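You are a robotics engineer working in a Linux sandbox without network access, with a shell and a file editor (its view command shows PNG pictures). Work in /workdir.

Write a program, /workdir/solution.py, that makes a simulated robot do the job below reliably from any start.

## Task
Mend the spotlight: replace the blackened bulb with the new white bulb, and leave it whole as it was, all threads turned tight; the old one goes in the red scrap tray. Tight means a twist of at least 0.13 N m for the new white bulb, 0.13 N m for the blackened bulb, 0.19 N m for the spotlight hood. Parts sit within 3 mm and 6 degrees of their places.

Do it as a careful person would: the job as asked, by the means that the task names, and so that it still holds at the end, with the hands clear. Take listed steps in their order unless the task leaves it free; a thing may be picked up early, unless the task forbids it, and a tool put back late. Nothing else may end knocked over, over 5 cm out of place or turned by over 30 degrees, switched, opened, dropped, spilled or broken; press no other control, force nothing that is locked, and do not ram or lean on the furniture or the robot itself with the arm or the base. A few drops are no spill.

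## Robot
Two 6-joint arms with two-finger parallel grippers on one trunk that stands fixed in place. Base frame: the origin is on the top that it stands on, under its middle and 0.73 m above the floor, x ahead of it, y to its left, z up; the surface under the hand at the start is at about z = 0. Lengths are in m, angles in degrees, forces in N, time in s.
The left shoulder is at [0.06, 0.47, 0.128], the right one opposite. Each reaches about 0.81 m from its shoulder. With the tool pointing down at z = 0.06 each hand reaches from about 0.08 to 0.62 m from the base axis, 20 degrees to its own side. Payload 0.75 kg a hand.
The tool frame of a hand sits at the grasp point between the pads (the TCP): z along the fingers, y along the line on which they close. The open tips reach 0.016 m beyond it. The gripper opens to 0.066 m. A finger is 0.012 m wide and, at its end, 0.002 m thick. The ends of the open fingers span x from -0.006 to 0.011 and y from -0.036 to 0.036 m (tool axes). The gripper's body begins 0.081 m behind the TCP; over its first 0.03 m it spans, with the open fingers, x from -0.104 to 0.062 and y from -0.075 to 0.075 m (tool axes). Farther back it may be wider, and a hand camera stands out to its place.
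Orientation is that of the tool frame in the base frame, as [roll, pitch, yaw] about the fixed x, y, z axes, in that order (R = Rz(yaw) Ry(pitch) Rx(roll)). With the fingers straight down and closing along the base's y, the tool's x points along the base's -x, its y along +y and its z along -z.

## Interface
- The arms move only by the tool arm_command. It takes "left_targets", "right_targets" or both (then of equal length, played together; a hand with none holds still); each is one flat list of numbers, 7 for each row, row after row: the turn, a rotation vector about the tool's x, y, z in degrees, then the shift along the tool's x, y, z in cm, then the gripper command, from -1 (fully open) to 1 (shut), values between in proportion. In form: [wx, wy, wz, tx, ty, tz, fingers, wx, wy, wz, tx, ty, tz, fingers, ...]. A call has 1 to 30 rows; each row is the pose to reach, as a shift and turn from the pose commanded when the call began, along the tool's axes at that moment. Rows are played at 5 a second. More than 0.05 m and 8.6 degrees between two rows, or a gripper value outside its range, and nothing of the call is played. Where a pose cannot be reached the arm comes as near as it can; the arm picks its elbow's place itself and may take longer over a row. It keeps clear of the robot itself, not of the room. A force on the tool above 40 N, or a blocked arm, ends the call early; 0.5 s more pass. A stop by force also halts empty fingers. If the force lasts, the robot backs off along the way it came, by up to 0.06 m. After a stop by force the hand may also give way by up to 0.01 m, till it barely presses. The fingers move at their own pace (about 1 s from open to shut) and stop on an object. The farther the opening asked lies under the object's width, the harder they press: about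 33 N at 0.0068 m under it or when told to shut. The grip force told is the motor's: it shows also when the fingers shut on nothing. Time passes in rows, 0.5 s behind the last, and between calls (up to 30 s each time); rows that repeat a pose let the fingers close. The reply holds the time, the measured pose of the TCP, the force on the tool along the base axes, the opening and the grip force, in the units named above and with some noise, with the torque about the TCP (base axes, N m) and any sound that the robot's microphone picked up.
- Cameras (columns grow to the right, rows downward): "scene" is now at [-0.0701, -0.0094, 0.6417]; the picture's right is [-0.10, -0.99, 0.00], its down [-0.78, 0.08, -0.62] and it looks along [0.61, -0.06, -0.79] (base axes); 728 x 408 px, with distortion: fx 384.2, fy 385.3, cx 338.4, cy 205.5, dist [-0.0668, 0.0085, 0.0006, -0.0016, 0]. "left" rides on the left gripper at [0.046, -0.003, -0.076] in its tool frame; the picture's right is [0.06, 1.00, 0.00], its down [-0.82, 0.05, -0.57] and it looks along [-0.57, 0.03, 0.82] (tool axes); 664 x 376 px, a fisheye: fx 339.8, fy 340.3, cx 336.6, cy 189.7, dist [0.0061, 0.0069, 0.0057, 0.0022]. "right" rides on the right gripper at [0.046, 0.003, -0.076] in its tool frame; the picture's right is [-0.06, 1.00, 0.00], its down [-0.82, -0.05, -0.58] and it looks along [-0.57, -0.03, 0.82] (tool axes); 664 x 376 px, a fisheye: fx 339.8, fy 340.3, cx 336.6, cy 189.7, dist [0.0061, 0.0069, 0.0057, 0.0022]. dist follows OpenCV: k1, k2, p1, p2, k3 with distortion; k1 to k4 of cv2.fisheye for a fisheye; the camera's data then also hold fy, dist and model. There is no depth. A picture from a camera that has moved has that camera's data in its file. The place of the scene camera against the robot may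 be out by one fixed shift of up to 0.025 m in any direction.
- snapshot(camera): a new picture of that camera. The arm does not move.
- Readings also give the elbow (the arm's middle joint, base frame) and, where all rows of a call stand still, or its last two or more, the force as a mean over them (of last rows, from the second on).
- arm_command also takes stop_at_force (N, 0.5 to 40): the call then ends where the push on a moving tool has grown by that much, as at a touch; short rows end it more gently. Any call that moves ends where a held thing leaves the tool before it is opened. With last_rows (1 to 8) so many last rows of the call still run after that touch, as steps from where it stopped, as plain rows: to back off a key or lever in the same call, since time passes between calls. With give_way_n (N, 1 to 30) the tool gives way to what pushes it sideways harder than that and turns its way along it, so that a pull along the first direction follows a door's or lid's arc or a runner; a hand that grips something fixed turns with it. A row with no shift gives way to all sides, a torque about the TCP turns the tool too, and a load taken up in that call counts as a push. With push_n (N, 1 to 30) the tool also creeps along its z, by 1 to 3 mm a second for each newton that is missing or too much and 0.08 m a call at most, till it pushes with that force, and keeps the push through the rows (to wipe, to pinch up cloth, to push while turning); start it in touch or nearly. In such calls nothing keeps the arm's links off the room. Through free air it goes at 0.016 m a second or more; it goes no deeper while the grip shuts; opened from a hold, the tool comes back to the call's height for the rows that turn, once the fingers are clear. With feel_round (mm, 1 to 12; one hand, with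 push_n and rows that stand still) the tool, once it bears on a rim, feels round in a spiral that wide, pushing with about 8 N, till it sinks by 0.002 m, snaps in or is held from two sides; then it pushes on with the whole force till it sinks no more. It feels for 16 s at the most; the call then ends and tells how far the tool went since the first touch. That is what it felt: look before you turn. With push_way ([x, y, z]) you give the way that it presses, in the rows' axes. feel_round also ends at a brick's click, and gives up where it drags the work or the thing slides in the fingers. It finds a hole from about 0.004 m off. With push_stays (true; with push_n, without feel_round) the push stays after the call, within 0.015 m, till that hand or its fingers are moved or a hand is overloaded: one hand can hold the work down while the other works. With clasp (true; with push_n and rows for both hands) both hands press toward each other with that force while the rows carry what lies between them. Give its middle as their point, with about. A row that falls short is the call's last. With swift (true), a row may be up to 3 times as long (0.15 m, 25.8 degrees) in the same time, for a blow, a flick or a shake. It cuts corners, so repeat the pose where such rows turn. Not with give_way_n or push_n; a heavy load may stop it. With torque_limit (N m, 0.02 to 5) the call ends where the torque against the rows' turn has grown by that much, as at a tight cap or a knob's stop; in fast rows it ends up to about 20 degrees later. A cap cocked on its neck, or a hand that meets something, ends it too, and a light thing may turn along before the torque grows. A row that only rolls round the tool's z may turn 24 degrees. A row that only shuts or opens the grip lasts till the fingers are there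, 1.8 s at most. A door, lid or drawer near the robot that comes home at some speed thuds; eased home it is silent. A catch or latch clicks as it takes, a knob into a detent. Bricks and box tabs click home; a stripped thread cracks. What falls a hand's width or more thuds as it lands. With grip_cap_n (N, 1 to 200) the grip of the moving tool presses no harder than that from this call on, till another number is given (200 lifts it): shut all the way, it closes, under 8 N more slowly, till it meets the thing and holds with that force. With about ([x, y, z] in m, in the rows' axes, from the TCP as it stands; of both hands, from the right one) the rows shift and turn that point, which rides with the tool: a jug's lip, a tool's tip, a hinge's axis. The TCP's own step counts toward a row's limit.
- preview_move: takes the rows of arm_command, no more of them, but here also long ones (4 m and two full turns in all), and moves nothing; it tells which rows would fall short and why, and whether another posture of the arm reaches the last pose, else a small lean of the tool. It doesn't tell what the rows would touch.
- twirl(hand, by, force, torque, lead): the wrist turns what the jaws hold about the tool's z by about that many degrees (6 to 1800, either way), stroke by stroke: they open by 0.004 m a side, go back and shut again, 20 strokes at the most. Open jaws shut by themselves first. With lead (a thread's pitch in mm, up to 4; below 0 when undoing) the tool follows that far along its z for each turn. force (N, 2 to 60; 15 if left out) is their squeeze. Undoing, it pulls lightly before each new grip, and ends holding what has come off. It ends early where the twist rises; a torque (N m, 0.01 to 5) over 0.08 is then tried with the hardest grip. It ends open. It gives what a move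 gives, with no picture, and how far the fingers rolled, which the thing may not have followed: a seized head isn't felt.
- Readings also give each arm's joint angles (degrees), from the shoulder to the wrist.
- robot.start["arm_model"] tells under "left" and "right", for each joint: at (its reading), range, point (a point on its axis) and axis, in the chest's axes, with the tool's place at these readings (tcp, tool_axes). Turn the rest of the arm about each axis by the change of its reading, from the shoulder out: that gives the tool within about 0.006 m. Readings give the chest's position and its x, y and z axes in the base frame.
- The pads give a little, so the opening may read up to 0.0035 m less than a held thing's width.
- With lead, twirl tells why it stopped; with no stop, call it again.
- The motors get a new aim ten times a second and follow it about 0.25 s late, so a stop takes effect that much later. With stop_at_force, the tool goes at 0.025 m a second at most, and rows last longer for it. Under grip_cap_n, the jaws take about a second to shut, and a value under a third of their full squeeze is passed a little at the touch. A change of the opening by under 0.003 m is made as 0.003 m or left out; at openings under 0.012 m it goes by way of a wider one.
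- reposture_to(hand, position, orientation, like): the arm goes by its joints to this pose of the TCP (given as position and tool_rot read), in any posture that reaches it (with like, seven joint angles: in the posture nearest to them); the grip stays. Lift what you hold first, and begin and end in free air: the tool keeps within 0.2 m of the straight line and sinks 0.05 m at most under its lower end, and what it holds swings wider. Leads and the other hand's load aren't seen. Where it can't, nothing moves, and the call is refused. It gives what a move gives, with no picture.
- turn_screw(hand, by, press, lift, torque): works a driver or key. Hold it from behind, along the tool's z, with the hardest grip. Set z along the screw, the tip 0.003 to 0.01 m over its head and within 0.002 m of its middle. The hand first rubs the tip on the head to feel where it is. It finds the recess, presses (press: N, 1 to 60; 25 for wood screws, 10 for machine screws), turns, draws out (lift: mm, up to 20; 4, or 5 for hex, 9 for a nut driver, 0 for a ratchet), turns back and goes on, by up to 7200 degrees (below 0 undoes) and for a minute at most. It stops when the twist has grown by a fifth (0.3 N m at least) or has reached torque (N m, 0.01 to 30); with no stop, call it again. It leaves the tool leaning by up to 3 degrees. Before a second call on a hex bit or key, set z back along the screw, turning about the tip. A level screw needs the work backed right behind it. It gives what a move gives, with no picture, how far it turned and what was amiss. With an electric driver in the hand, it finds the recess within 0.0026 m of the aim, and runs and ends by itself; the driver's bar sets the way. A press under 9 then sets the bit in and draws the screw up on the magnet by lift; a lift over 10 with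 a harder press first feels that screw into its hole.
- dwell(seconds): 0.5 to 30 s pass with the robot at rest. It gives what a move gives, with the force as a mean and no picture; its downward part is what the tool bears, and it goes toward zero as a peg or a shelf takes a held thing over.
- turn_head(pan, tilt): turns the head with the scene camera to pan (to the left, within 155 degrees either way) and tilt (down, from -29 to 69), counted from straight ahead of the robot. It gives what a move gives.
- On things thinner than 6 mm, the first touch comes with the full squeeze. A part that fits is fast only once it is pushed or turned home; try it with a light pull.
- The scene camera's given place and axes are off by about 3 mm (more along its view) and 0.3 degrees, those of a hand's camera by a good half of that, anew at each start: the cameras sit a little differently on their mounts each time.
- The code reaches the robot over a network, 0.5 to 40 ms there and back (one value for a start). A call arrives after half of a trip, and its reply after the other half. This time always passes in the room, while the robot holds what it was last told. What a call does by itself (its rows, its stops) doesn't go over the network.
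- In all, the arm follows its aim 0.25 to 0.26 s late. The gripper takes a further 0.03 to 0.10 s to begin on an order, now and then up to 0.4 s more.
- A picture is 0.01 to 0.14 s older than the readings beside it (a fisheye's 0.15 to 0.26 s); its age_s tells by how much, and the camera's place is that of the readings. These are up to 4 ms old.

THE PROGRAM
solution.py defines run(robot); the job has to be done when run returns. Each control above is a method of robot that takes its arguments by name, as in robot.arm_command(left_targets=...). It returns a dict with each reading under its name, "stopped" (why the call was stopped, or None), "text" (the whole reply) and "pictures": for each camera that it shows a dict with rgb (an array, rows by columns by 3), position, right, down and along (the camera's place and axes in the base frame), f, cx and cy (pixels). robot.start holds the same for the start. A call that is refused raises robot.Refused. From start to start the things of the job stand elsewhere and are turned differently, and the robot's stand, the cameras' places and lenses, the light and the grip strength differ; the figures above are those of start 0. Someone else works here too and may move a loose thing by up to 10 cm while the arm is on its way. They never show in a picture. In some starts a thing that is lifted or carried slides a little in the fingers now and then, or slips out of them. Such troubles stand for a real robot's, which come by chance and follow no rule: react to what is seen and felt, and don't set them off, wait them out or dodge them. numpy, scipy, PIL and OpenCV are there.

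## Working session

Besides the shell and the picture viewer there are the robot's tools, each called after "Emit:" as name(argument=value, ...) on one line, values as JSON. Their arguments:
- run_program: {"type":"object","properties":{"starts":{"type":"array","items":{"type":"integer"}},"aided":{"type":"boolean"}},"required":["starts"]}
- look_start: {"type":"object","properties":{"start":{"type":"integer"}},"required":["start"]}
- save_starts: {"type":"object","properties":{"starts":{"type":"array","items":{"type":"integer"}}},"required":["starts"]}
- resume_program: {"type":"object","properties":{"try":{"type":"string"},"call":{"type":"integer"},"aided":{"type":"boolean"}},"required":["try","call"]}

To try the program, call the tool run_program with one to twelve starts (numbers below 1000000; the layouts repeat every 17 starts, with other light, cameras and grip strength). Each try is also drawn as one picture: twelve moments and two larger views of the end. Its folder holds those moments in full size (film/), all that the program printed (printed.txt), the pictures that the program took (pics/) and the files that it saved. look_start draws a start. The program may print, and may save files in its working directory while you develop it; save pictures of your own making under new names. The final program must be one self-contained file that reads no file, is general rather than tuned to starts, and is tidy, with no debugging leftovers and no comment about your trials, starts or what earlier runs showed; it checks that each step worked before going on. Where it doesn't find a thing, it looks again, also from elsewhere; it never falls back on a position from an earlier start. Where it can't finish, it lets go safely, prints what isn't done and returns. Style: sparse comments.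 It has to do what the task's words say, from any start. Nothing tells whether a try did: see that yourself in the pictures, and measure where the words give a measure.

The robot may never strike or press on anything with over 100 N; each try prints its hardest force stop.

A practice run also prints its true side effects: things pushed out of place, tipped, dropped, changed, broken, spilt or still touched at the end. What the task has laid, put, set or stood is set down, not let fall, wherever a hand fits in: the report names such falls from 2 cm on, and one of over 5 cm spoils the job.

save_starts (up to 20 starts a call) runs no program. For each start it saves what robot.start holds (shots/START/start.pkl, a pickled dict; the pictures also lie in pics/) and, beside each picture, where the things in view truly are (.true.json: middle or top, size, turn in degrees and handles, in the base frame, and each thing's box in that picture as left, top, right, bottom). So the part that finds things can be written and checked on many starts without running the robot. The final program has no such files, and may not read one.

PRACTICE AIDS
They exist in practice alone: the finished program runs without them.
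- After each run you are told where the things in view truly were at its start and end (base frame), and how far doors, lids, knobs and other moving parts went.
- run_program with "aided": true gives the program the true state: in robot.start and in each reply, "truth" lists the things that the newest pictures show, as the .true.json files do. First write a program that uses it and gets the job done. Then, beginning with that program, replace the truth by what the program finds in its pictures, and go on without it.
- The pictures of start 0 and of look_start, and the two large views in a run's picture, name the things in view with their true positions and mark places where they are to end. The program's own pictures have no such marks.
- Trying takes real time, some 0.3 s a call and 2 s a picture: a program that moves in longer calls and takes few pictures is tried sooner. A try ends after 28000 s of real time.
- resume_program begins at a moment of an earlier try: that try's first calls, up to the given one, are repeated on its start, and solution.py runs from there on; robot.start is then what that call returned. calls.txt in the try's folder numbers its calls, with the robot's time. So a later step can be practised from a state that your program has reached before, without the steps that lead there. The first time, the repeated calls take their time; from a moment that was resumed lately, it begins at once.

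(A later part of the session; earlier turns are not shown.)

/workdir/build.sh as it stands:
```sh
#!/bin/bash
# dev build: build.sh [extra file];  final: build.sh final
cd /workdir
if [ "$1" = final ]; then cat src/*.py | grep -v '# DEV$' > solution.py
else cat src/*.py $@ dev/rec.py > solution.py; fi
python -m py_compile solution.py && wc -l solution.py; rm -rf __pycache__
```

Emit:
run_program(starts=[100,101,102,103,104,105,106,107,108,109,110,111], aided=false)

```text
start 100: the program ran to its end; ended at 623 s after 510 calls; force stops 0; side effects: none; picture: runs/040_start100/film.png
truly, at the start (base frame, m): swivel spotlight middle [0.223, -0.041, 0.034], turned -74.0 degrees; frosted lens middle [0.18, -0.053, 0.099], turned -74.0 degrees; new white bulb middle [0.234, -0.264, 0.019], turned -101.0 degrees; spotlight hood middle [0.18, -0.053, 0.086], turned -74.0 degrees; dud tray top [0.233, 0.189, 0.004], turned -109.0 degrees; bulb board middle [0.282, -0.244, 0.015], turned -86.0 degrees; leaflet middle [0.579, 0.003, 0.133], turned -94.0 degrees; red scrap tray middle [0.233, 0.189, 0.015], turned -109.0 degrees
truly, at the end (base frame, m): swivel spotlight middle [0.222, -0.042, 0.034], turned -73.0 degrees; frosted lens middle [0.179, -0.055, 0.099], turned -73.0 degrees; new white bulb middle [0.179, -0.055, 0.058], turned -33.0 degrees; spotlight hood middle [0.179, -0.055, 0.086], turned -86.0 degrees; blackened bulb middle [0.206, 0.198, 0.019], turned 0.0 degrees; dud tray top [0.233, 0.19, 0.004], turned -109.0 degrees; yellow napkin middle [0.287, 0.592, 0.023], its own corners [[0.274, 0.602, 0.007], [0.323, 0.527, 0.005], [0.292, 0.556, 0.046], [0.3, 0.644, 0.005]], 15% lying open; white linen tub middle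 [0.3, 0.595, 0.015], turned -90.0 degrees; bulb board middle [0.282, -0.244, 0.015], turned -86.0 degrees; red scrap tray middle [0.233, 0.19, 0.015], turned -109.0 degrees

start 101: the program ran to its end; ended at 606 s after 461 calls; force stops 0; side effects: none; picture: runs/040_start101/film.png
truly, at the start (base frame, m): swivel spotlight middle [0.301, 0.002, 0.034], turned -81.0 degrees; frosted lens middle [0.257, -0.005, 0.099], turned -81.0 degrees; new white bulb middle [0.386, -0.273, 0.015], turned -99.0 degrees; spotlight hood middle [0.257, -0.005, 0.086], turned -81.0 degrees; dud tray top [0.284, 0.24, 0.004], turned -83.0 degrees; red scrap tray middle [0.284, 0.24, 0.015], turned -83.0 degrees; bulb board middle [0.25, -0.193, 0.015], turned -79.0 degrees; leaflet middle [0.564, -0.029, 0.133], turned -96.0 degrees
truly, at the end (base frame, m): swivel spotlight middle [0.298, 0.005, 0.034], turned -83.0 degrees; frosted lens middle [0.252, -0.001, 0.099], turned -81.0 degrees; spotlight hood middle [0.253, -0.001, 0.086], turned -99.0 degrees; blackened bulb middle [0.275, 0.243, 0.019], turned -23.0 degrees; dud tray top [0.284, 0.24, 0.004], turned -83.0 degrees; yellow napkin middle [0.287, 0.642, 0.023], its own corners [[0.274, 0.652, 0.007], [0.323, 0.577, 0.005], [0.292, 0.606, 0.046], [0.3, 0.694, 0.005]], 15% lying open; white linen tub middle [0.3, 0.645, 0.015], turned -90.0 degrees; red scrap tray middle [0.284, 0.24, 0.015], turned -83.0 degrees; bulb board middle [0.25, -0.193, 0.015], turned -79.0 degrees

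start 102: the program ran to its end; ended at 714 s after 608 calls; force stops 0; side effects: none; picture: runs/040_start102/film.png
truly, at the start (base frame, m): swivel spotlight middle [0.333, -0.043, 0.034], turned -86.0 degrees; frosted lens middle [0.288, -0.046, 0.099], turned -86.0 degrees; new white bulb middle [0.183, -0.178, 0.019], turned -165.0 degrees; spotlight hood middle [0.288, -0.046, 0.086], turned -86.0 degrees; dud tray top [0.21, 0.185, 0.004], turned -92.0 degrees; bulb board middle [0.242, -0.212, 0.015], turned -88.0 degrees; leaflet middle [0.56, 0.01, 0.133], turned -91.0 degrees; red scrap tray middle [0.21, 0.185, 0.015], turned -92.0 degrees
truly, at the end (base frame, m): swivel spotlight middle [0.331, -0.044, 0.034], turned -85.0 degrees; frosted lens middle [0.287, -0.048, 0.099], turned -83.0 degrees; new white bulb middle [0.287, -0.048, 0.058], turned 162.0 degrees; spotlight hood middle [0.287, -0.048, 0.086], turned -98.0 degrees; blackened bulb middle [0.208, 0.197, 0.019], turned -22.0 degrees; dud tray top [0.21, 0.185, 0.004], turned -92.0 degrees; yellow napkin middle [0.287, 0.592, 0.023], its own corners [[0.274, 0.602, 0.007], [0.323, 0.527, 0.005], [0.292, 0.556, 0.046], [0.3, 0.644, 0.005]], 15% lying open; white linen tub middle [0.3, 0.595, 0.015], turned -90.0 degrees; bulb board middle [0.242, -0.212, 0.015], turned -88.0 degrees; red scrap tray middle [0.21, 0.185, 0.015], turned -92.0 degrees

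start 103: the program ran to its end; ended at 741 s after 561 calls; force stops 0; side effects: none; picture: runs/040_start103/film.png
truly, at the start (base frame, m): swivel spotlight middle [0.165, -0.058, 0.034], turned -90.0 degrees; frosted lens middle [0.12, -0.058, 0.099], turned -90.0 degrees; new white bulb middle [0.215, -0.256, 0.018], turned -43.0 degrees; spotlight hood middle [0.12, -0.058, 0.086], turned -90.0 degrees; dud tray top [0.287, 0.208, 0.004], turned -95.0 degrees; leaflet middle [0.56, 0.023, 0.133], turned -106.0 degrees; red scrap tray middle [0.287, 0.208, 0.015], turned -95.0 degrees; bulb board middle [0.271, -0.258, 0.015], turned -74.0 degrees
truly, at the end (base frame, m): swivel spotlight middle [0.165, -0.059, 0.034], turned -89.0 degrees; frosted lens middle [0.119, -0.059, 0.099], turned -81.0 degrees; spotlight hood middle [0.12, -0.059, 0.086], turned -141.0 degrees; blackened bulb middle [0.283, 0.222, 0.019], turned -29.0 degrees; dud tray top [0.287, 0.208, 0.004], turned -95.0 degrees; yellow napkin middle [0.287, 0.592, 0.023], its own corners [[0.274, 0.602, 0.007], [0.323, 0.527, 0.005], [0.292, 0.556, 0.046], [0.3, 0.644, 0.005]], 15% lying open; white linen tub middle [0.3, 0.595, 0.015], turned -90.0 degrees; bulb board middle [0.271, -0.258, 0.015], turned -74.0 degrees; red scrap tray middle [0.287, 0.208, 0.015], turned -95.0 degrees
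Trying to take off the hood: the hood has slipped out of the fingers
Trying to put the collar and lens back: the right arm was stopped: stopped in row 1 (right hand): the held thing left the tool; the commanded pose is now the measured one

start 104: the program ran to its end; ended at 659 s after 516 calls; force stops 0; side effects: none; picture: runs/040_start104/film.png
truly, at the start (base frame, m): swivel spotlight middle [0.2, -0.02, 0.034], turned -86.0 degrees; frosted lens middle [0.155, -0.023, 0.099], turned -86.0 degrees; new white bulb middle [0.295, -0.182, 0.018], turned -96.0 degrees; spotlight hood middle [0.155, -0.023, 0.086], turned -86.0 degrees; dud tray top [0.234, 0.191, 0.004], turned -59.0 degrees; leaflet middle [0.512, 0.008, 0.133], turned -90.0 degrees; red scrap tray middle [0.234, 0.191, 0.015], turned -59.0 degrees; bulb board middle [0.278, -0.238, 0.015], turned -115.0 degrees
truly, at the end (base frame, m): swivel spotlight middle [0.198, -0.023, 0.034], turned -84.0 degrees; frosted lens middle [0.153, -0.026, 0.099], turned -86.0 degrees; spotlight hood middle [0.153, -0.027, 0.086], turned -94.0 degrees; blackened bulb middle [0.248, 0.22, 0.019], turned -122.0 degrees; dud tray top [0.234, 0.191, 0.004], turned -59.0 degrees; yellow napkin middle [0.287, 0.592, 0.023], its own corners [[0.274, 0.602, 0.007], [0.323, 0.527, 0.005], [0.292, 0.556, 0.046], [0.3, 0.644, 0.005]], 15% lying open; white linen tub middle [0.3, 0.595, 0.015], turned -90.0 degrees; bulb board middle [0.278, -0.238, 0.015], turned -115.0 degrees; red scrap tray middle [0.234, 0.191, 0.015], turned -59.0 degrees

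start 105: the program ran to its end; ended at 605 s after 486 calls; force stops 0; side effects: none; picture: runs/040_start105/film.png
truly, at the start (base frame, m): swivel spotlight middle [0.349, -0.057, 0.034], turned -103.0 degrees; frosted lens middle [0.305, -0.047, 0.099], turned -103.0 degrees; new white bulb middle [0.283, -0.248, 0.023], turned -151.0 degrees; spotlight hood middle [0.305, -0.047, 0.086], turned -103.0 degrees; dud tray top [0.201, 0.15, 0.004], turned -59.0 degrees; bulb board middle [0.257, -0.228, 0.015], turned -79.0 degrees; red scrap tray middle [0.201, 0.15, 0.015], turned -59.0 degrees; leaflet middle [0.602, -0.034, 0.133], turned -90.0 degrees
truly, at the end (base frame, m): swivel spotlight middle [0.347, -0.059, 0.034], turned -102.0 degrees; frosted lens middle [0.304, -0.05, 0.099], turned -103.0 degrees; new white bulb middle [0.303, -0.05, 0.058], turned -36.0 degrees; spotlight hood middle [0.303, -0.05, 0.086], turned -115.0 degrees; blackened bulb middle [0.194, 0.156, 0.019], turned -27.0 degrees; dud tray top [0.201, 0.151, 0.004], turned -59.0 degrees; yellow napkin middle [0.287, 0.592, 0.023], its own corners [[0.274, 0.602, 0.007], [0.323, 0.527, 0.005], [0.292, 0.556, 0.046], [0.3, 0.644, 0.005]], 15% lying open; white linen tub middle [0.3, 0.595, 0.015], turned -90.0 degrees; bulb board middle [0.257, -0.228, 0.015], turned -79.0 degrees; red scrap tray middle [0.201, 0.151, 0.015], turned -59.0 degrees

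start 106: the program ran to its end; ended at 654 s after 515 calls; force stops 0; side effects: none; picture: runs/040_start106/film.png
truly, at the start (base frame, m): swivel spotlight middle [0.16, 0.169, 0.034], turned -112.0 degrees; frosted lens middle [0.118, 0.186, 0.099], turned -112.0 degrees; new white bulb middle [0.289, -0.043, 0.023], turned 82.0 degrees; spotlight hood middle [0.118, 0.186, 0.086], turned -112.0 degrees; dud tray top [0.272, 0.414, 0.004], turned -72.0 degrees; red scrap tray middle [0.272, 0.414, 0.015], turned -72.0 degrees; leaflet middle [0.523, 0.055, 0.133], turned -96.0 degrees
truly, at the end (base frame, m): swivel spotlight middle [0.159, 0.171, 0.034], turned -113.0 degrees; frosted lens middle [0.117, 0.189, 0.099], turned -136.0 degrees; spotlight hood middle [0.118, 0.189, 0.086], turned -135.0 degrees; blackened bulb middle [0.266, 0.412, 0.019], turned -88.0 degrees; dud tray top [0.272, 0.414, 0.004], turned -72.0 degrees; red scrap tray middle [0.272, 0.414, 0.015], turned -72.0 degrees; yellow napkin middle [0.287, 0.792, 0.023], its own corners [[0.274, 0.802, 0.007], [0.323, 0.727, 0.005], [0.292, 0.756, 0.046], [0.3, 0.844, 0.005]], 15% lying open; white linen tub middle [0.3, 0.795, 0.015], turned -90.0 degrees

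start 107: the program ran to its end; ended at 618 s after 497 calls; force stops 0; side effects: none; picture: runs/040_start107/film.png
truly, at the start (base frame, m): swivel spotlight middle [0.311, -0.023, 0.034], turned -96.0 degrees; frosted lens middle [0.266, -0.019, 0.099], turned -96.0 degrees; new white bulb middle [0.301, -0.199, 0.015], turned -110.0 degrees; spotlight hood middle [0.266, -0.019, 0.086], turned -96.0 degrees; dud tray top [0.288, 0.179, 0.004], turned -70.0 degrees; red scrap tray middle [0.288, 0.179, 0.015], turned -70.0 degrees; bulb board middle [0.208, -0.236, 0.015], turned -69.0 degrees; leaflet middle [0.573, -0.023, 0.133], turned -99.0 degrees
truly, at the end (base frame, m): swivel spotlight middle [0.308, -0.025, 0.034], turned -95.0 degrees; frosted lens middle [0.263, -0.021, 0.099], turned -96.0 degrees; spotlight hood middle [0.263, -0.021, 0.086], turned -106.0 degrees; blackened bulb middle [0.284, 0.182, 0.019], turned -58.0 degrees; dud tray top [0.288, 0.179, 0.004], turned -70.0 degrees; yellow napkin middle [0.287, 0.592, 0.023], its own corners [[0.274, 0.602, 0.007], [0.323, 0.527, 0.005], [0.292, 0.556, 0.046], [0.3, 0.644, 0.005]], 15% lying open; white linen tub middle [0.3, 0.595, 0.015], turned -90.0 degrees; bulb board middle [0.208, -0.236, 0.015], turned -69.0 degrees; red scrap tray middle [0.288, 0.179, 0.015], turned -70.0 degrees

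start 108: the program ran to its end; ended at 631 s after 497 calls; force stops 0; side effects: none; picture: runs/040_start108/film.png
truly, at the start (base frame, m): swivel spotlight middle [0.302, -0.016, 0.034], turned -95.0 degrees; frosted lens middle [0.257, -0.012, 0.099], turned -95.0 degrees; new white bulb middle [0.173, -0.197, 0.018], turned 19.0 degrees; spotlight hood middle [0.257, -0.012, 0.086], turned -95.0 degrees; dud tray top [0.25, 0.246, 0.004], turned -110.0 degrees; bulb board middle [0.225, -0.187, 0.015], turned -99.0 degrees; red scrap tray middle [0.25, 0.246, 0.015], turned -110.0 degrees; leaflet middle [0.529, 0.015, 0.133], turned -89.0 degrees
truly, at the end (base frame, m): swivel spotlight middle [0.302, -0.016, 0.034], turned -95.0 degrees; frosted lens middle [0.257, -0.012, 0.099], turned -121.0 degrees; spotlight hood middle [0.257, -0.012, 0.086], turned -150.0 degrees; blackened bulb middle [0.259, 0.283, 0.019], turned -148.0 degrees; dud tray top [0.25, 0.246, 0.004], turned -110.0 degrees; yellow napkin middle [0.237, 0.642, 0.023], its own corners [[0.224, 0.652, 0.007], [0.273, 0.577, 0.005], [0.242, 0.606, 0.046], [0.25, 0.694, 0.005]], 15% lying open; white linen tub middle [0.25, 0.645, 0.015], turned -90.0 degrees; red scrap tray middle [0.25, 0.246, 0.015], turned -110.0 degrees; bulb board middle [0.225, -0.187, 0.015], turned -99.0 degrees

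start 109: the program ran to its end; ended at 672 s after 543 calls; force stops 0; side effects: none; picture: runs/040_start109/film.png
truly, at the start (base frame, m): swivel spotlight middle [0.157, 0.077, 0.034], turned -89.0 degrees; frosted lens middle [0.112, 0.076, 0.099], turned -89.0 degrees; new white bulb middle [0.285, -0.097, 0.023], turned 48.0 degrees; spotlight hood middle [0.112, 0.076, 0.086], turned -89.0 degrees; dud tray top [0.277, 0.296, 0.004], turned -81.0 degrees; red scrap tray middle [0.277, 0.296, 0.015], turned -81.0 degrees; bulb board middle [0.278, -0.136, 0.015], turned -108.0 degrees
truly, at the end (base frame, m): swivel spotlight middle [0.156, 0.078, 0.034], turned -89.0 degrees; frosted lens middle [0.111, 0.077, 0.099], turned -89.0 degrees; spotlight hood middle [0.111, 0.077, 0.086], turned -7.0 degrees; blackened bulb middle [0.279, 0.306, 0.019], turned -104.0 degrees; dud tray top [0.277, 0.296, 0.004], turned -81.0 degrees; red scrap tray middle [0.277, 0.296, 0.015], turned -81.0 degrees; yellow napkin middle [0.287, 0.692, 0.023], its own corners [[0.274, 0.702, 0.007], [0.323, 0.627, 0.005], [0.292, 0.656, 0.046], [0.3, 0.744, 0.005]], 15% lying open; white linen tub middle [0.3, 0.695, 0.015], turned -90.0 degrees; bulb board middle [0.278, -0.136, 0.015], turned -108.0 degrees

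start 110: the program ran to its end; ended at 644 s after 519 calls; force stops 0; side effects: none; picture: runs/040_start110/film.png
truly, at the start (base frame, m): swivel spotlight middle [0.27, -0.098, 0.034], turned -107.0 degrees; frosted lens middle [0.227, -0.085, 0.099], turned -107.0 degrees; new white bulb middle [0.243, -0.289, 0.023], turned 81.0 degrees; spotlight hood middle [0.227, -0.085, 0.086], turned -107.0 degrees; dud tray top [0.246, 0.11, 0.004], turned -82.0 degrees; red scrap tray middle [0.246, 0.11, 0.015], turned -82.0 degrees; bulb board middle [0.277, -0.283, 0.015], turned -79.0 degrees; leaflet middle [0.539, -0.099, 0.133], turned -81.0 degrees
truly, at the end (base frame, m): swivel spotlight middle [0.269, -0.099, 0.034], turned -106.0 degrees; frosted lens middle [0.225, -0.087, 0.099], turned -105.0 degrees; new white bulb middle [0.225, -0.087, 0.058], turned 11.0 degrees; spotlight hood middle [0.225, -0.087, 0.086], turned -139.0 degrees; blackened bulb middle [0.24, 0.118, 0.019], turned 6.0 degrees; dud tray top [0.246, 0.111, 0.004], turned -82.0 degrees; yellow napkin middle [0.287, 0.542, 0.023], its own corners [[0.274, 0.552, 0.007], [0.323, 0.477, 0.005], [0.292, 0.506, 0.046], [0.3, 0.594, 0.005]], 15% lying open; white linen tub middle [0.3, 0.545, 0.015], turned -90.0 degrees; bulb board middle [0.277, -0.283, 0.015], turned -79.0 degrees; red scrap tray middle [0.246, 0.111, 0.015], turned -82.0 degrees

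start 111: the program ran to its end; ended at 667 s after 512 calls; force stops 0; side effects: none; picture: runs/040_start111/film.png
truly, at the start (base frame, m): swivel spotlight middle [0.262, 0.09, 0.034], turned -89.0 degrees; frosted lens middle [0.217, 0.089, 0.099], turned -89.0 degrees; new white bulb middle [0.082, -0.048, 0.015], turned 164.0 degrees; spotlight hood middle [0.217, 0.089, 0.086], turned -89.0 degrees; dud tray top [0.162, 0.277, 0.004], turned -113.0 degrees; red scrap tray middle [0.162, 0.277, 0.015], turned -113.0 degrees; leaflet middle [0.496, 0.076, 0.133], turned -91.0 degrees
truly, at the end (base frame, m): swivel spotlight middle [0.261, 0.092, 0.034], turned -90.0 degrees; frosted lens middle [0.215, 0.091, 0.099], turned -89.0 degrees; spotlight hood middle [0.216, 0.092, 0.086], turned -109.0 degrees; blackened bulb middle [0.159, 0.286, 0.019], turned -154.0 degrees; dud tray top [0.162, 0.277, 0.004], turned -113.0 degrees; yellow napkin middle [0.187, 0.692, 0.023], its own corners [[0.174, 0.702, 0.007], [0.223, 0.627, 0.005], [0.192, 0.656, 0.046], [0.2, 0.744, 0.005]], 15% lying open; red scrap tray middle [0.162, 0.277, 0.015], turned -113.0 degrees; white linen tub middle [0.2, 0.695, 0.015], turned -90.0 degrees
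```

```bash
cd /workdir; ls runs/040_start109; tail -32 runs/040_start109/calls.txt | cut -c1-170; for d in runs/038_start{69,74,75,78}; do echo "== $d"; grep -E ' roll ' $d/log.txt | tail -22| awk '{ if ($5>100) printf "F%.0f:%.2f ", $6,$7; else if ($5>0) printf "w%.0f:%.2f ", $6,$7; else printf "U%.2f ",$7 } END{print ""}'; done
```

```text
calls.txt
film
film.png
pics
printed.txt
solution.py
512 643.9 s arm_command
513 644.9 s dwell
514 644.9 s snapshot
515 645.8 s arm_command
516 646.5 s arm_command
517 647.2 s arm_command
518 648.1 s arm_command
519 648.9 s arm_command
520 649.6 s arm_command
521 651.0 s arm_command
522 652.7 s arm_command
523 653.4 s arm_command
524 654.1 s arm_command
525 654.8 s arm_command
526 655.5 s arm_command
527 656.2 s arm_command
528 657.0 s arm_command
529 657.7 s arm_command
530 658.4 s arm_command
531 659.1 s arm_command
532 659.8 s arm_command
533 661.3 s arm_command
534 662.2 s arm_command
535 663.0 s arm_command
536 663.9 s arm_command
537 664.9 s dwell
538 664.9 s snapshot
539 666.0 s arm_command
540 669.5 s arm_command
541 670.5 s turn_head
542 671.5 s dwell
543 671.6 s snapshot
== runs/038_start69
w117:0.21 w119:0.28 w121:0.23 w124:0.23 w125:0.24 w126:0.39 F149:0.03 U-0.01 F149:0.02 U-0.05 F150:0.07 U-0.00 F108:-0.29 w108:-0.09 w108:0.19 w109:0.24 w111:0.31 w113:0.36 w115:0.36 w117:0.34 w119:0.33 w120:0.53 
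== runs/038_start74
w119:0.26 w121:0.28 w123:0.26 w125:0.25 w125:0.47 F150:0.01 U0.02 F149:0.06 U-0.00 F150:0.04 U0.02 F108:-0.25 w108:-0.02 w108:0.27 w110:0.26 w112:0.30 w114:0.36 w116:0.37 w118:0.40 w120:0.36 w122:0.36 w122:0.63 
== runs/038_start75
F147:0.00 U0.02 F45:0.08 U-0.00 F149:0.07 U-0.01 F149:0.06 U0.05 F-72:-0.16 w-72:0.07 w-71:0.21 w-70:0.26 w-68:0.32 w-66:0.29 w-64:0.36 w-62:0.33 w-60:0.39 w-58:0.37 w-56:0.40 w-54:0.36 w-53:0.36 w-51:0.43 
== runs/038_start78
w122:0.30 w124:0.29 w126:0.20 w128:0.31 w128:0.46 F149:0.04 U-0.00 F149:0.01 U-0.01 F150:0.04 U0.01 F112:-0.24 w112:0.03 w112:0.23 w114:0.24 w116:0.34 w118:0.36 w120:0.35 w122:0.33 w124:0.37 w126:0.41 w127:0.51 
```

View /workdir/runs/040_start103/film.png

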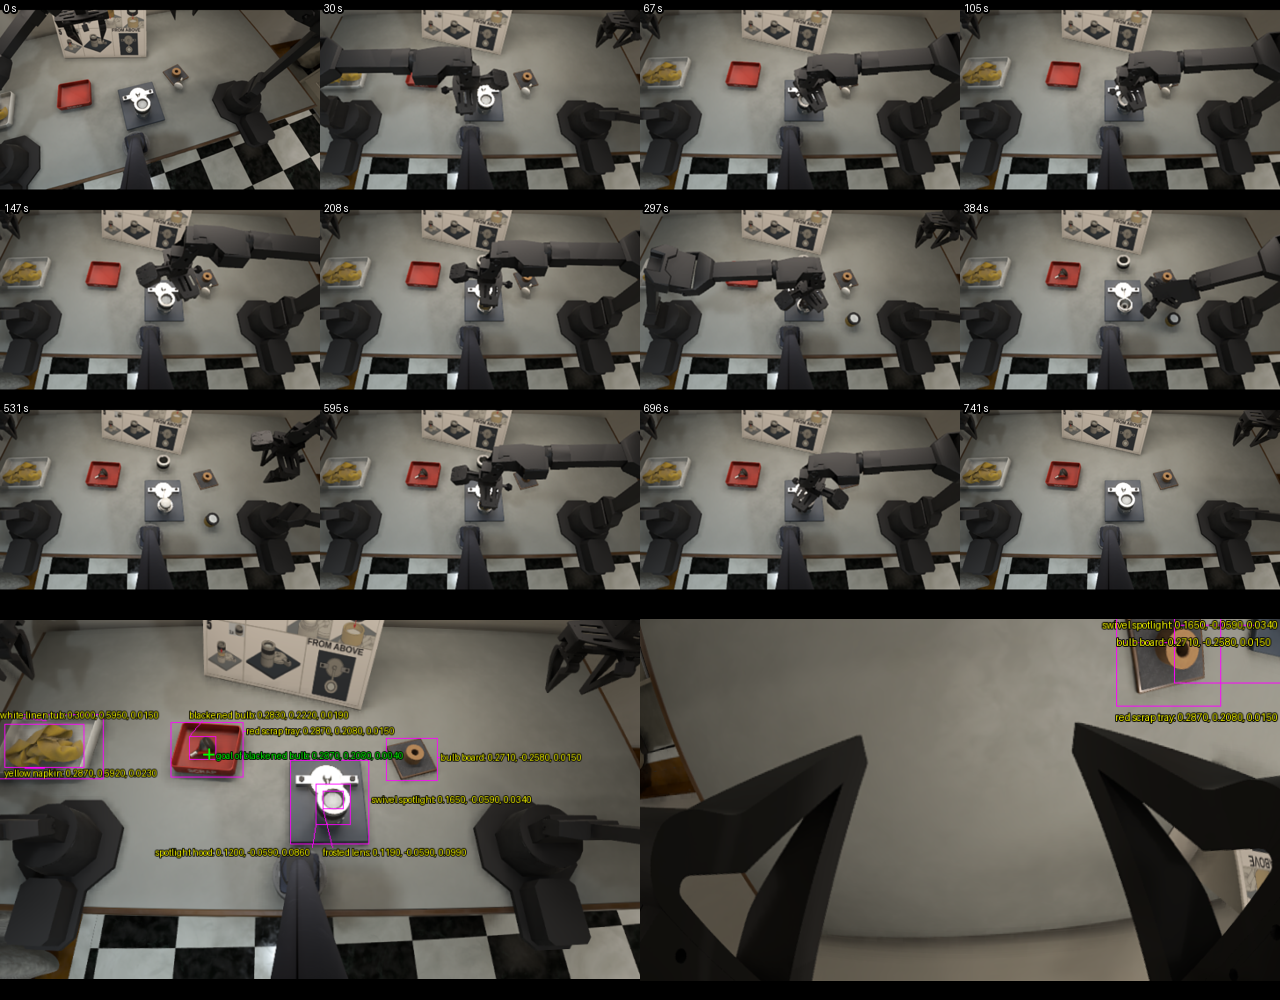

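Emit:
run_program(starts=[112,113,114,115,116,2017,3018,4019,5020,6021,7022,8023], aided=false)

```text
start 112: the program ran to its end; ended at 848 s after 621 calls; force stops 0; side effects: none; picture: runs/041_start112/film.png
truly, at the start (base frame, m): swivel spotlight middle [0.321, -0.035, 0.034], turned -93.0 degrees; frosted lens middle [0.276, -0.032, 0.099], turned -93.0 degrees; new white bulb middle [0.215, -0.262, 0.018], turned 46.0 degrees; spotlight hood middle [0.276, -0.032, 0.086], turned -93.0 degrees; dud tray top [0.291, 0.182, 0.004], turned -121.0 degrees; bulb board middle [0.254, -0.228, 0.015], turned -60.0 degrees; red scrap tray middle [0.291, 0.182, 0.015], turned -121.0 degrees; leaflet middle [0.565, 0.008, 0.133], turned -96.0 degrees
truly, at the end (base frame, m): swivel spotlight middle [0.319, -0.037, 0.034], turned -92.0 degrees; reflector collar middle [0.274, -0.035, 0.082], turned -94.0 degrees; frosted lens middle [0.274, -0.035, 0.099], turned -94.0 degrees; new white bulb middle [0.274, -0.035, 0.058], turned -72.0 degrees; spotlight hood middle [0.274, -0.035, 0.086], turned -98.0 degrees; blackened bulb middle [0.283, 0.201, 0.019], turned -33.0 degrees; dud tray top [0.291, 0.183, 0.004], turned -121.0 degrees; yellow napkin middle [0.287, 0.592, 0.023], its own corners [[0.274, 0.602, 0.007], [0.323, 0.527, 0.005], [0.292, 0.556, 0.046], [0.3, 0.644, 0.005]], 15% lying open; white linen tub middle [0.3, 0.595, 0.015], turned -90.0 degrees; bulb board middle [0.255, -0.227, 0.015], turned -60.0 degrees; red scrap tray middle [0.291, 0.183, 0.015], turned -121.0 degrees
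Trying to screw the new bulb in: the new bulb is not where it was
Trying to screw the new bulb in: the new bulb is not where it was
Trying to screw the new bulb in: the new bulb is not where it was
Trying to screw the new bulb in: the new bulb is not where it was

start 113: the program ran to its end; ended at 463 s after 290 calls; force stops 0; side effects: none; picture: runs/041_start113/film.png
truly, at the start (base frame, m): swivel spotlight middle [0.201, 0.021, 0.034], turned -69.0 degrees; frosted lens middle [0.159, 0.005, 0.099], turned -69.0 degrees; new white bulb middle [0.278, -0.204, 0.023], turned -124.0 degrees; spotlight hood middle [0.159, 0.005, 0.086], turned -69.0 degrees; dud tray top [0.286, 0.254, 0.004], turned -81.0 degrees; bulb board middle [0.243, -0.189, 0.015], turned -56.0 degrees; red scrap tray middle [0.286, 0.254, 0.015], turned -81.0 degrees; leaflet middle [0.547, -0.1, 0.133], turned -106.0 degrees
truly, at the end (base frame, m): swivel spotlight middle [0.2, 0.021, 0.034], turned -69.0 degrees; reflector collar middle [0.122, -0.23, 0.014], turned -85.0 degrees; frosted lens middle [0.122, -0.23, 0.031], turned -85.0 degrees; new white bulb middle [0.278, -0.204, 0.023], turned -124.0 degrees; spotlight hood middle [0.065, -0.145, 0.026], turned 32.0 degrees; blackened bulb middle [0.279, 0.263, 0.019], turned -72.0 degrees; dud tray top [0.286, 0.254, 0.004], turned -81.0 degrees; yellow napkin middle [0.287, 0.642, 0.023], its own corners [[0.274, 0.652, 0.007], [0.323, 0.577, 0.005], [0.292, 0.606, 0.046], [0.3, 0.694, 0.005]], 15% lying open; white linen tub middle [0.3, 0.645, 0.015], turned -90.0 degrees; red scrap tray middle [0.286, 0.254, 0.015], turned -81.0 degrees; bulb board middle [0.243, -0.189, 0.015],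 turned -56.0 degrees
Trying to screw the new bulb in: the new bulb cannot be taken
Trying to screw the new bulb in: the new bulb cannot be taken
Trying to screw the new bulb in: the new bulb is not where it was
Trying to screw the new bulb in: the new bulb cannot be taken
Trying to screw the new bulb in: the new bulb cannot be taken
Trying to screw the new bulb in: the new bulb is not where it was
Not done: screw the new bulb in, put the collar and lens back, screw the hood on, clear the hands

start 114: the program ran to its end; ended at 596 s after 485 calls; force stops 0; side effects: none; picture: runs/041_start114/film.png
truly, at the start (base frame, m): swivel spotlight middle [0.179, -0.137, 0.034], turned -65.0 degrees; frosted lens middle [0.138, -0.156, 0.099], turned -65.0 degrees; new white bulb middle [0.211, -0.383, 0.019], turned -115.0 degrees; spotlight hood middle [0.138, -0.156, 0.086], turned -65.0 degrees; dud tray top [0.246, 0.094, 0.004], turned -94.0 degrees; yellow napkin middle [0.287, 0.492, 0.023], its own corners [[0.274, 0.502, 0.007], [0.323, 0.427, 0.005], [0.292, 0.456, 0.046], [0.3, 0.544, 0.005]], 15% lying open; white linen tub middle [0.3, 0.495, 0.015], turned -90.0 degrees; bulb board middle [0.254, -0.318, 0.015], turned -87.0 degrees
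truly, at the end (base frame, m): swivel spotlight middle [0.179, -0.137, 0.034], turned -65.0 degrees; frosted lens middle [0.137, -0.156, 0.099], turned -58.0 degrees; new white bulb middle [0.138, -0.157, 0.058], turned -63.0 degrees; spotlight hood middle [0.138, -0.157, 0.086], turned -72.0 degrees; blackened bulb middle [0.265, 0.138, 0.019], turned -118.0 degrees; dud tray top [0.246, 0.094, 0.004], turned -94.0 degrees; yellow napkin middle [0.287, 0.492, 0.023], its own corners [[0.274, 0.502, 0.007], [0.323, 0.427, 0.005], [0.292, 0.456, 0.046], [0.3, 0.544, 0.005]], 15% lying open; white linen tub middle [0.3, 0.495, 0.015], turned -90.0 degrees; bulb board middle [0.254, -0.318, 0.015], turned -87.0 degrees

start 115: the program ran to its end; ended at 613 s after 476 calls; force stops 0; side effects: none; picture: runs/041_start115/film.png
truly, at the start (base frame, m): swivel spotlight middle [0.349, 0.013, 0.034], turned -91.0 degrees; frosted lens middle [0.304, 0.013, 0.099], turned -91.0 degrees; new white bulb middle [0.195, -0.236, 0.015], turned -120.0 degrees; spotlight hood middle [0.304, 0.013, 0.086], turned -91.0 degrees; dud tray top [0.296, 0.212, 0.004], turned -63.0 degrees; red scrap tray middle [0.296, 0.212, 0.015], turned -63.0 degrees; bulb board middle [0.225, -0.156, 0.015], turned -112.0 degrees; leaflet middle [0.581, 0.007, 0.133], turned -94.0 degrees
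truly, at the end (base frame, m): swivel spotlight middle [0.348, 0.014, 0.034], turned -92.0 degrees; frosted lens middle [0.303, 0.016, 0.099], turned -93.0 degrees; spotlight hood middle [0.303, 0.016, 0.086], turned -94.0 degrees; blackened bulb middle [0.299, 0.26, 0.019], turned 158.0 degrees; dud tray top [0.296, 0.212, 0.004], turned -63.0 degrees; yellow napkin middle [0.287, 0.642, 0.023], its own corners [[0.274, 0.652, 0.007], [0.323, 0.577, 0.005], [0.292, 0.606, 0.046], [0.3, 0.694, 0.005]], 15% lying open; white linen tub middle [0.3, 0.645, 0.015], turned -90.0 degrees; red scrap tray middle [0.296, 0.212, 0.015], turned -63.0 degrees; bulb board middle [0.225, -0.156, 0.015], turned -112.0 degrees

start 116: the program ran to its end; ended at 605 s after 502 calls; force stops 0; side effects: none; picture: runs/041_start116/film.png
truly, at the start (base frame, m): swivel spotlight middle [0.315, -0.026, 0.034], turned -69.0 degrees; frosted lens middle [0.273, -0.043, 0.099], turned -69.0 degrees; new white bulb middle [0.262, -0.157, 0.015], turned -65.0 degrees; spotlight hood middle [0.273, -0.043, 0.086], turned -69.0 degrees; dud tray top [0.235, 0.195, 0.004], turned -88.0 degrees; red scrap tray middle [0.235, 0.195, 0.015], turned -88.0 degrees; bulb board middle [0.229, -0.25, 0.015], turned -125.0 degrees; leaflet middle [0.605, -0.061, 0.133], turned -89.0 degrees
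truly, at the end (base frame, m): swivel spotlight middle [0.313, -0.03, 0.034], turned -67.0 degrees; frosted lens middle [0.271, -0.047, 0.099], turned -70.0 degrees; new white bulb middle [0.272, -0.048, 0.058], turned 22.0 degrees; spotlight hood middle [0.272, -0.048, 0.086], turned -74.0 degrees; blackened bulb middle [0.243, 0.208, 0.019], turned -28.0 degrees; dud tray top [0.236, 0.196, 0.004], turned -88.0 degrees; yellow napkin middle [0.287, 0.592, 0.023], its own corners [[0.274, 0.602, 0.007], [0.323, 0.527, 0.005], [0.292, 0.556, 0.046], [0.3, 0.644, 0.005]], 15% lying open; white linen tub middle [0.3, 0.595, 0.015], turned -90.0 degrees; bulb board middle [0.229, -0.25, 0.015], turned -125.0 degrees; red scrap tray middle [0.236, 0.196, 0.015], turned -88.0 degrees

start 2017: the program ran to its end; ended at 912 s after 670 calls; force stops 0; side effects: none; picture: runs/041_start2017/film.png
truly, at the start (base frame, m): swivel spotlight middle [0.201, 0.021, 0.034], turned -69.0 degrees; frosted lens middle [0.159, 0.005, 0.099], turned -69.0 degrees; new white bulb middle [0.278, -0.204, 0.023], turned -124.0 degrees; spotlight hood middle [0.159, 0.005, 0.086], turned -69.0 degrees; dud tray top [0.286, 0.254, 0.004], turned -81.0 degrees; red scrap tray middle [0.286, 0.254, 0.015], turned -81.0 degrees; bulb board middle [0.243, -0.189, 0.015], turned -56.0 degrees; leaflet middle [0.547, -0.1, 0.133], turned -106.0 degrees
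truly, at the end (base frame, m): swivel spotlight middle [0.2, 0.018, 0.034], turned -68.0 degrees; frosted lens middle [0.159, 0.002, 0.099], turned -69.0 degrees; spotlight hood middle [0.158, 0.001, 0.086], turned -77.0 degrees; blackened bulb middle [0.278, 0.255, 0.019], turned -42.0 degrees; dud tray top [0.286, 0.254, 0.004], turned -81.0 degrees; yellow napkin middle [0.287, 0.642, 0.023], its own corners [[0.274, 0.652, 0.007], [0.323, 0.577, 0.005], [0.292, 0.606, 0.046], [0.3, 0.694, 0.005]], 15% lying open; white linen tub middle [0.3, 0.645, 0.015], turned -90.0 degrees; red scrap tray middle [0.286, 0.254, 0.015], turned -81.0 degrees; bulb board middle [0.243, -0.189, 0.015], turned -56.0 degrees
Trying to take off the lens and collar: the right arm was stopped: stopped in row 1 (right hand): the held thing left the tool; the commanded pose is now the measured one
Trying to screw the new bulb in: the new bulb cannot be taken
Trying to screw the new bulb in: the new bulb cannot be taken
Trying to screw the new bulb in: the new bulb is not where it was
Trying to screw the new bulb in: the new bulb cannot be taken
Trying to screw the hood on: the right arm was stopped: stopped in row 1 (right hand): the held thing left the tool; the commanded pose is now the measured one

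start 3018: the program ran to its end; ended at 650 s after 487 calls; force stops 0; side effects: none; picture: runs/041_start3018/film.png
truly, at the start (base frame, m): swivel spotlight middle [0.262, 0.09, 0.034], turned -89.0 degrees; frosted lens middle [0.217, 0.089, 0.099], turned -89.0 degrees; new white bulb middle [0.082, -0.048, 0.015], turned 164.0 degrees; spotlight hood middle [0.217, 0.089, 0.086], turned -89.0 degrees; dud tray top [0.162, 0.277, 0.004], turned -113.0 degrees; red scrap tray middle [0.162, 0.277, 0.015], turned -113.0 degrees; leaflet middle [0.496, 0.076, 0.133], turned -91.0 degrees
truly, at the end (base frame, m): swivel spotlight middle [0.261, 0.091, 0.034], turned -90.0 degrees; frosted lens middle [0.216, 0.091, 0.099], turned -92.0 degrees; spotlight hood middle [0.216, 0.091, 0.086], turned -93.0 degrees; blackened bulb middle [0.15, 0.291, 0.019], turned -75.0 degrees; dud tray top [0.162, 0.277, 0.004], turned -113.0 degrees; yellow napkin middle [0.187, 0.692, 0.023], its own corners [[0.174, 0.702, 0.007], [0.223, 0.627, 0.005], [0.192, 0.656, 0.046], [0.2, 0.744, 0.005]], 15% lying open; red scrap tray middle [0.162, 0.277, 0.015], turned -113.0 degrees; white linen tub middle [0.2, 0.695, 0.015], turned -90.0 degrees

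start 4019: the program ran to its end; ended at 645 s after 507 calls; force stops 0; side effects: none; picture: runs/041_start4019/film.png
truly, at the start (base frame, m): swivel spotlight middle [0.157, 0.077, 0.034], turned -89.0 degrees; frosted lens middle [0.112, 0.076, 0.099], turned -89.0 degrees; new white bulb middle [0.285, -0.097, 0.023], turned 48.0 degrees; spotlight hood middle [0.112, 0.076, 0.086], turned -89.0 degrees; dud tray top [0.277, 0.296, 0.004], turned -81.0 degrees; red scrap tray middle [0.277, 0.296, 0.015], turned -81.0 degrees; yellow napkin middle [0.287, 0.692, 0.023], its own corners [[0.274, 0.702, 0.007], [0.323, 0.627, 0.005], [0.292, 0.656, 0.046], [0.3, 0.744, 0.005]], 15% lying open; bulb board middle [0.278, -0.136, 0.015], turned -108.0 degrees; white linen tub middle [0.3, 0.695, 0.015], turned -90.0 degrees
truly, at the end (base frame, m): swivel spotlight middle [0.154, 0.08, 0.034], turned -91.0 degrees; frosted lens middle [0.11, 0.08, 0.099], turned -90.0 degrees; spotlight hood middle [0.109, 0.08, 0.086], turned -92.0 degrees; blackened bulb middle [0.269, 0.302, 0.019], turned -61.0 degrees; dud tray top [0.277, 0.296, 0.004], turned -81.0 degrees; red scrap tray middle [0.277, 0.296, 0.015], turned -81.0 degrees; yellow napkin middle [0.287, 0.692, 0.023], its own corners [[0.274, 0.702, 0.007], [0.323, 0.627, 0.005], [0.292, 0.656, 0.046], [0.3, 0.744, 0.005]], 15% lying open; white linen tub middle [0.3, 0.695, 0.015], turned -90.0 degrees; bulb board middle [0.278, -0.136, 0.015], turned -108.0 degrees

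start 5020: the program ran to its end; ended at 767 s after 589 calls; force stops 0; side effects: none; picture: runs/041_start5020/film.png
truly, at the start (base frame, m): swivel spotlight middle [0.311, -0.023, 0.034], turned -96.0 degrees; frosted lens middle [0.266, -0.019, 0.099], turned -96.0 degrees; new white bulb middle [0.301, -0.199, 0.015], turned -110.0 degrees; spotlight hood middle [0.266, -0.019, 0.086], turned -96.0 degrees; dud tray top [0.288, 0.179, 0.004], turned -70.0 degrees; red scrap tray middle [0.288, 0.179, 0.015], turned -70.0 degrees; bulb board middle [0.208, -0.236, 0.015], turned -69.0 degrees; leaflet middle [0.573, -0.023, 0.133], turned -99.0 degrees
truly, at the end (base frame, m): swivel spotlight middle [0.31, -0.024, 0.034], turned -95.0 degrees; frosted lens middle [0.265, -0.019, 0.099], turned -99.0 degrees; spotlight hood middle [0.265, -0.02, 0.086], turned 49.0 degrees; blackened bulb middle [0.264, 0.217, 0.019], turned -70.0 degrees; dud tray top [0.288, 0.179, 0.004], turned -70.0 degrees; yellow napkin middle [0.287, 0.592, 0.023], its own corners [[0.274, 0.602, 0.007], [0.323, 0.527, 0.005], [0.292, 0.556, 0.046], [0.3, 0.644, 0.005]], 15% lying open; white linen tub middle [0.3, 0.595, 0.015], turned -90.0 degrees; bulb board middle [0.208, -0.236, 0.015], turned -69.0 degrees; red scrap tray middle [0.288, 0.179, 0.015], turned -70.0 degrees
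Trying to screw the hood on: the hood is not where it was

start 6021: the program ran to its end; ended at 635 s after 509 calls; force stops 0; side effects: none; picture: runs/041_start6021/film.png
truly, at the start (base frame, m): swivel spotlight middle [0.349, -0.057, 0.034], turned -103.0 degrees; frosted lens middle [0.305, -0.047, 0.099], turned -103.0 degrees; new white bulb middle [0.283, -0.248, 0.023], turned -151.0 degrees; spotlight hood middle [0.305, -0.047, 0.086], turned -103.0 degrees; dud tray top [0.201, 0.15, 0.004], turned -59.0 degrees; bulb board middle [0.257, -0.228, 0.015], turned -79.0 degrees; red scrap tray middle [0.201, 0.15, 0.015], turned -59.0 degrees; leaflet middle [0.602, -0.034, 0.133], turned -90.0 degrees
truly, at the end (base frame, m): swivel spotlight middle [0.348, -0.058, 0.034], turned -103.0 degrees; frosted lens middle [0.305, -0.048, 0.099], turned -102.0 degrees; new white bulb middle [0.304, -0.048, 0.058], turned -72.0 degrees; spotlight hood middle [0.304, -0.048, 0.086], turned -106.0 degrees; blackened bulb middle [0.201, 0.161, 0.019], turned -99.0 degrees; dud tray top [0.201, 0.151, 0.004], turned -59.0 degrees; yellow napkin middle [0.287, 0.592, 0.023], its own corners [[0.274, 0.602, 0.007], [0.323, 0.527, 0.005], [0.292, 0.556, 0.046], [0.3, 0.644, 0.005]], 15% lying open; white linen tub middle [0.3, 0.595, 0.015], turned -90.0 degrees; bulb board middle [0.257, -0.228, 0.015], turned -79.0 degrees; red scrap tray middle [0.201, 0.151, 0.015], turned -59.0 degrees

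start 7022: the program ran to its end; ended at 779 s after 568 calls; force stops 0; side effects: none; picture: runs/041_start7022/film.png
truly, at the start (base frame, m): swivel spotlight middle [0.165, -0.058, 0.034], turned -90.0 degrees; frosted lens middle [0.12, -0.058, 0.099], turned -90.0 degrees; new white bulb middle [0.215, -0.256, 0.018], turned -43.0 degrees; spotlight hood middle [0.12, -0.058, 0.086], turned -90.0 degrees; dud tray top [0.287, 0.208, 0.004], turned -95.0 degrees; bulb board middle [0.271, -0.258, 0.015], turned -74.0 degrees; red scrap tray middle [0.287, 0.208, 0.015], turned -95.0 degrees; leaflet middle [0.56, 0.023, 0.133], turned -106.0 degrees
truly, at the end (base frame, m): swivel spotlight middle [0.164, -0.06, 0.034], turned -88.0 degrees; frosted lens middle [0.118, -0.062, 0.099], turned -88.0 degrees; spotlight hood middle [0.119, -0.061, 0.086], turned -116.0 degrees; blackened bulb middle [0.281, 0.225, 0.019], turned -80.0 degrees; dud tray top [0.287, 0.208, 0.004], turned -95.0 degrees; yellow napkin middle [0.287, 0.592, 0.023], its own corners [[0.274, 0.602, 0.007], [0.323, 0.527, 0.005], [0.292, 0.556, 0.046], [0.3, 0.644, 0.005]], 15% lying open; white linen tub middle [0.3, 0.595, 0.015], turned -90.0 degrees; bulb board middle [0.271, -0.258, 0.015], turned -74.0 degrees; red scrap tray middle [0.287, 0.208, 0.015], turned -95.0 degrees
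Trying to take off the hood: the hood is not where it was put
Trying to take off the hood: the hood cannot be taken
Trying to take off the hood: there is no room to put the hood down

start 8023: the program ran to its end; ended at 606 s after 480 calls; force stops 0; side effects: none; picture: runs/041_start8023/film.png
truly, at the start (base frame, m): swivel spotlight middle [0.301, 0.002, 0.034], turned -81.0 degrees; frosted lens middle [0.257, -0.005, 0.099], turned -81.0 degrees; new white bulb middle [0.386, -0.273, 0.015], turned -99.0 degrees; spotlight hood middle [0.257, -0.005, 0.086], turned -81.0 degrees; dud tray top [0.284, 0.24, 0.004], turned -83.0 degrees; red scrap tray middle [0.284, 0.24, 0.015], turned -83.0 degrees; bulb board middle [0.25, -0.193, 0.015], turned -79.0 degrees; leaflet middle [0.564, -0.029, 0.133], turned -96.0 degrees
truly, at the end (base frame, m): swivel spotlight middle [0.3, 0.001, 0.034], turned -80.0 degrees; frosted lens middle [0.256, -0.006, 0.099], turned -79.0 degrees; spotlight hood middle [0.256, -0.007, 0.086], turned -90.0 degrees; blackened bulb middle [0.269, 0.244, 0.019], turned -8.0 degrees; dud tray top [0.284, 0.24, 0.004], turned -83.0 degrees; yellow napkin middle [0.287, 0.642, 0.023], its own corners [[0.274, 0.652, 0.007], [0.323, 0.577, 0.005], [0.292, 0.606, 0.046], [0.3, 0.694, 0.005]], 15% lying open; white linen tub middle [0.3, 0.645, 0.015], turned -90.0 degrees; red scrap tray middle [0.284, 0.24, 0.015], turned -83.0 degrees; bulb board middle [0.25, -0.193, 0.015], turned -79.0 degrees
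```

```bash
cd /workdir; ./build.sh
```

```text
1664 solution.py
```

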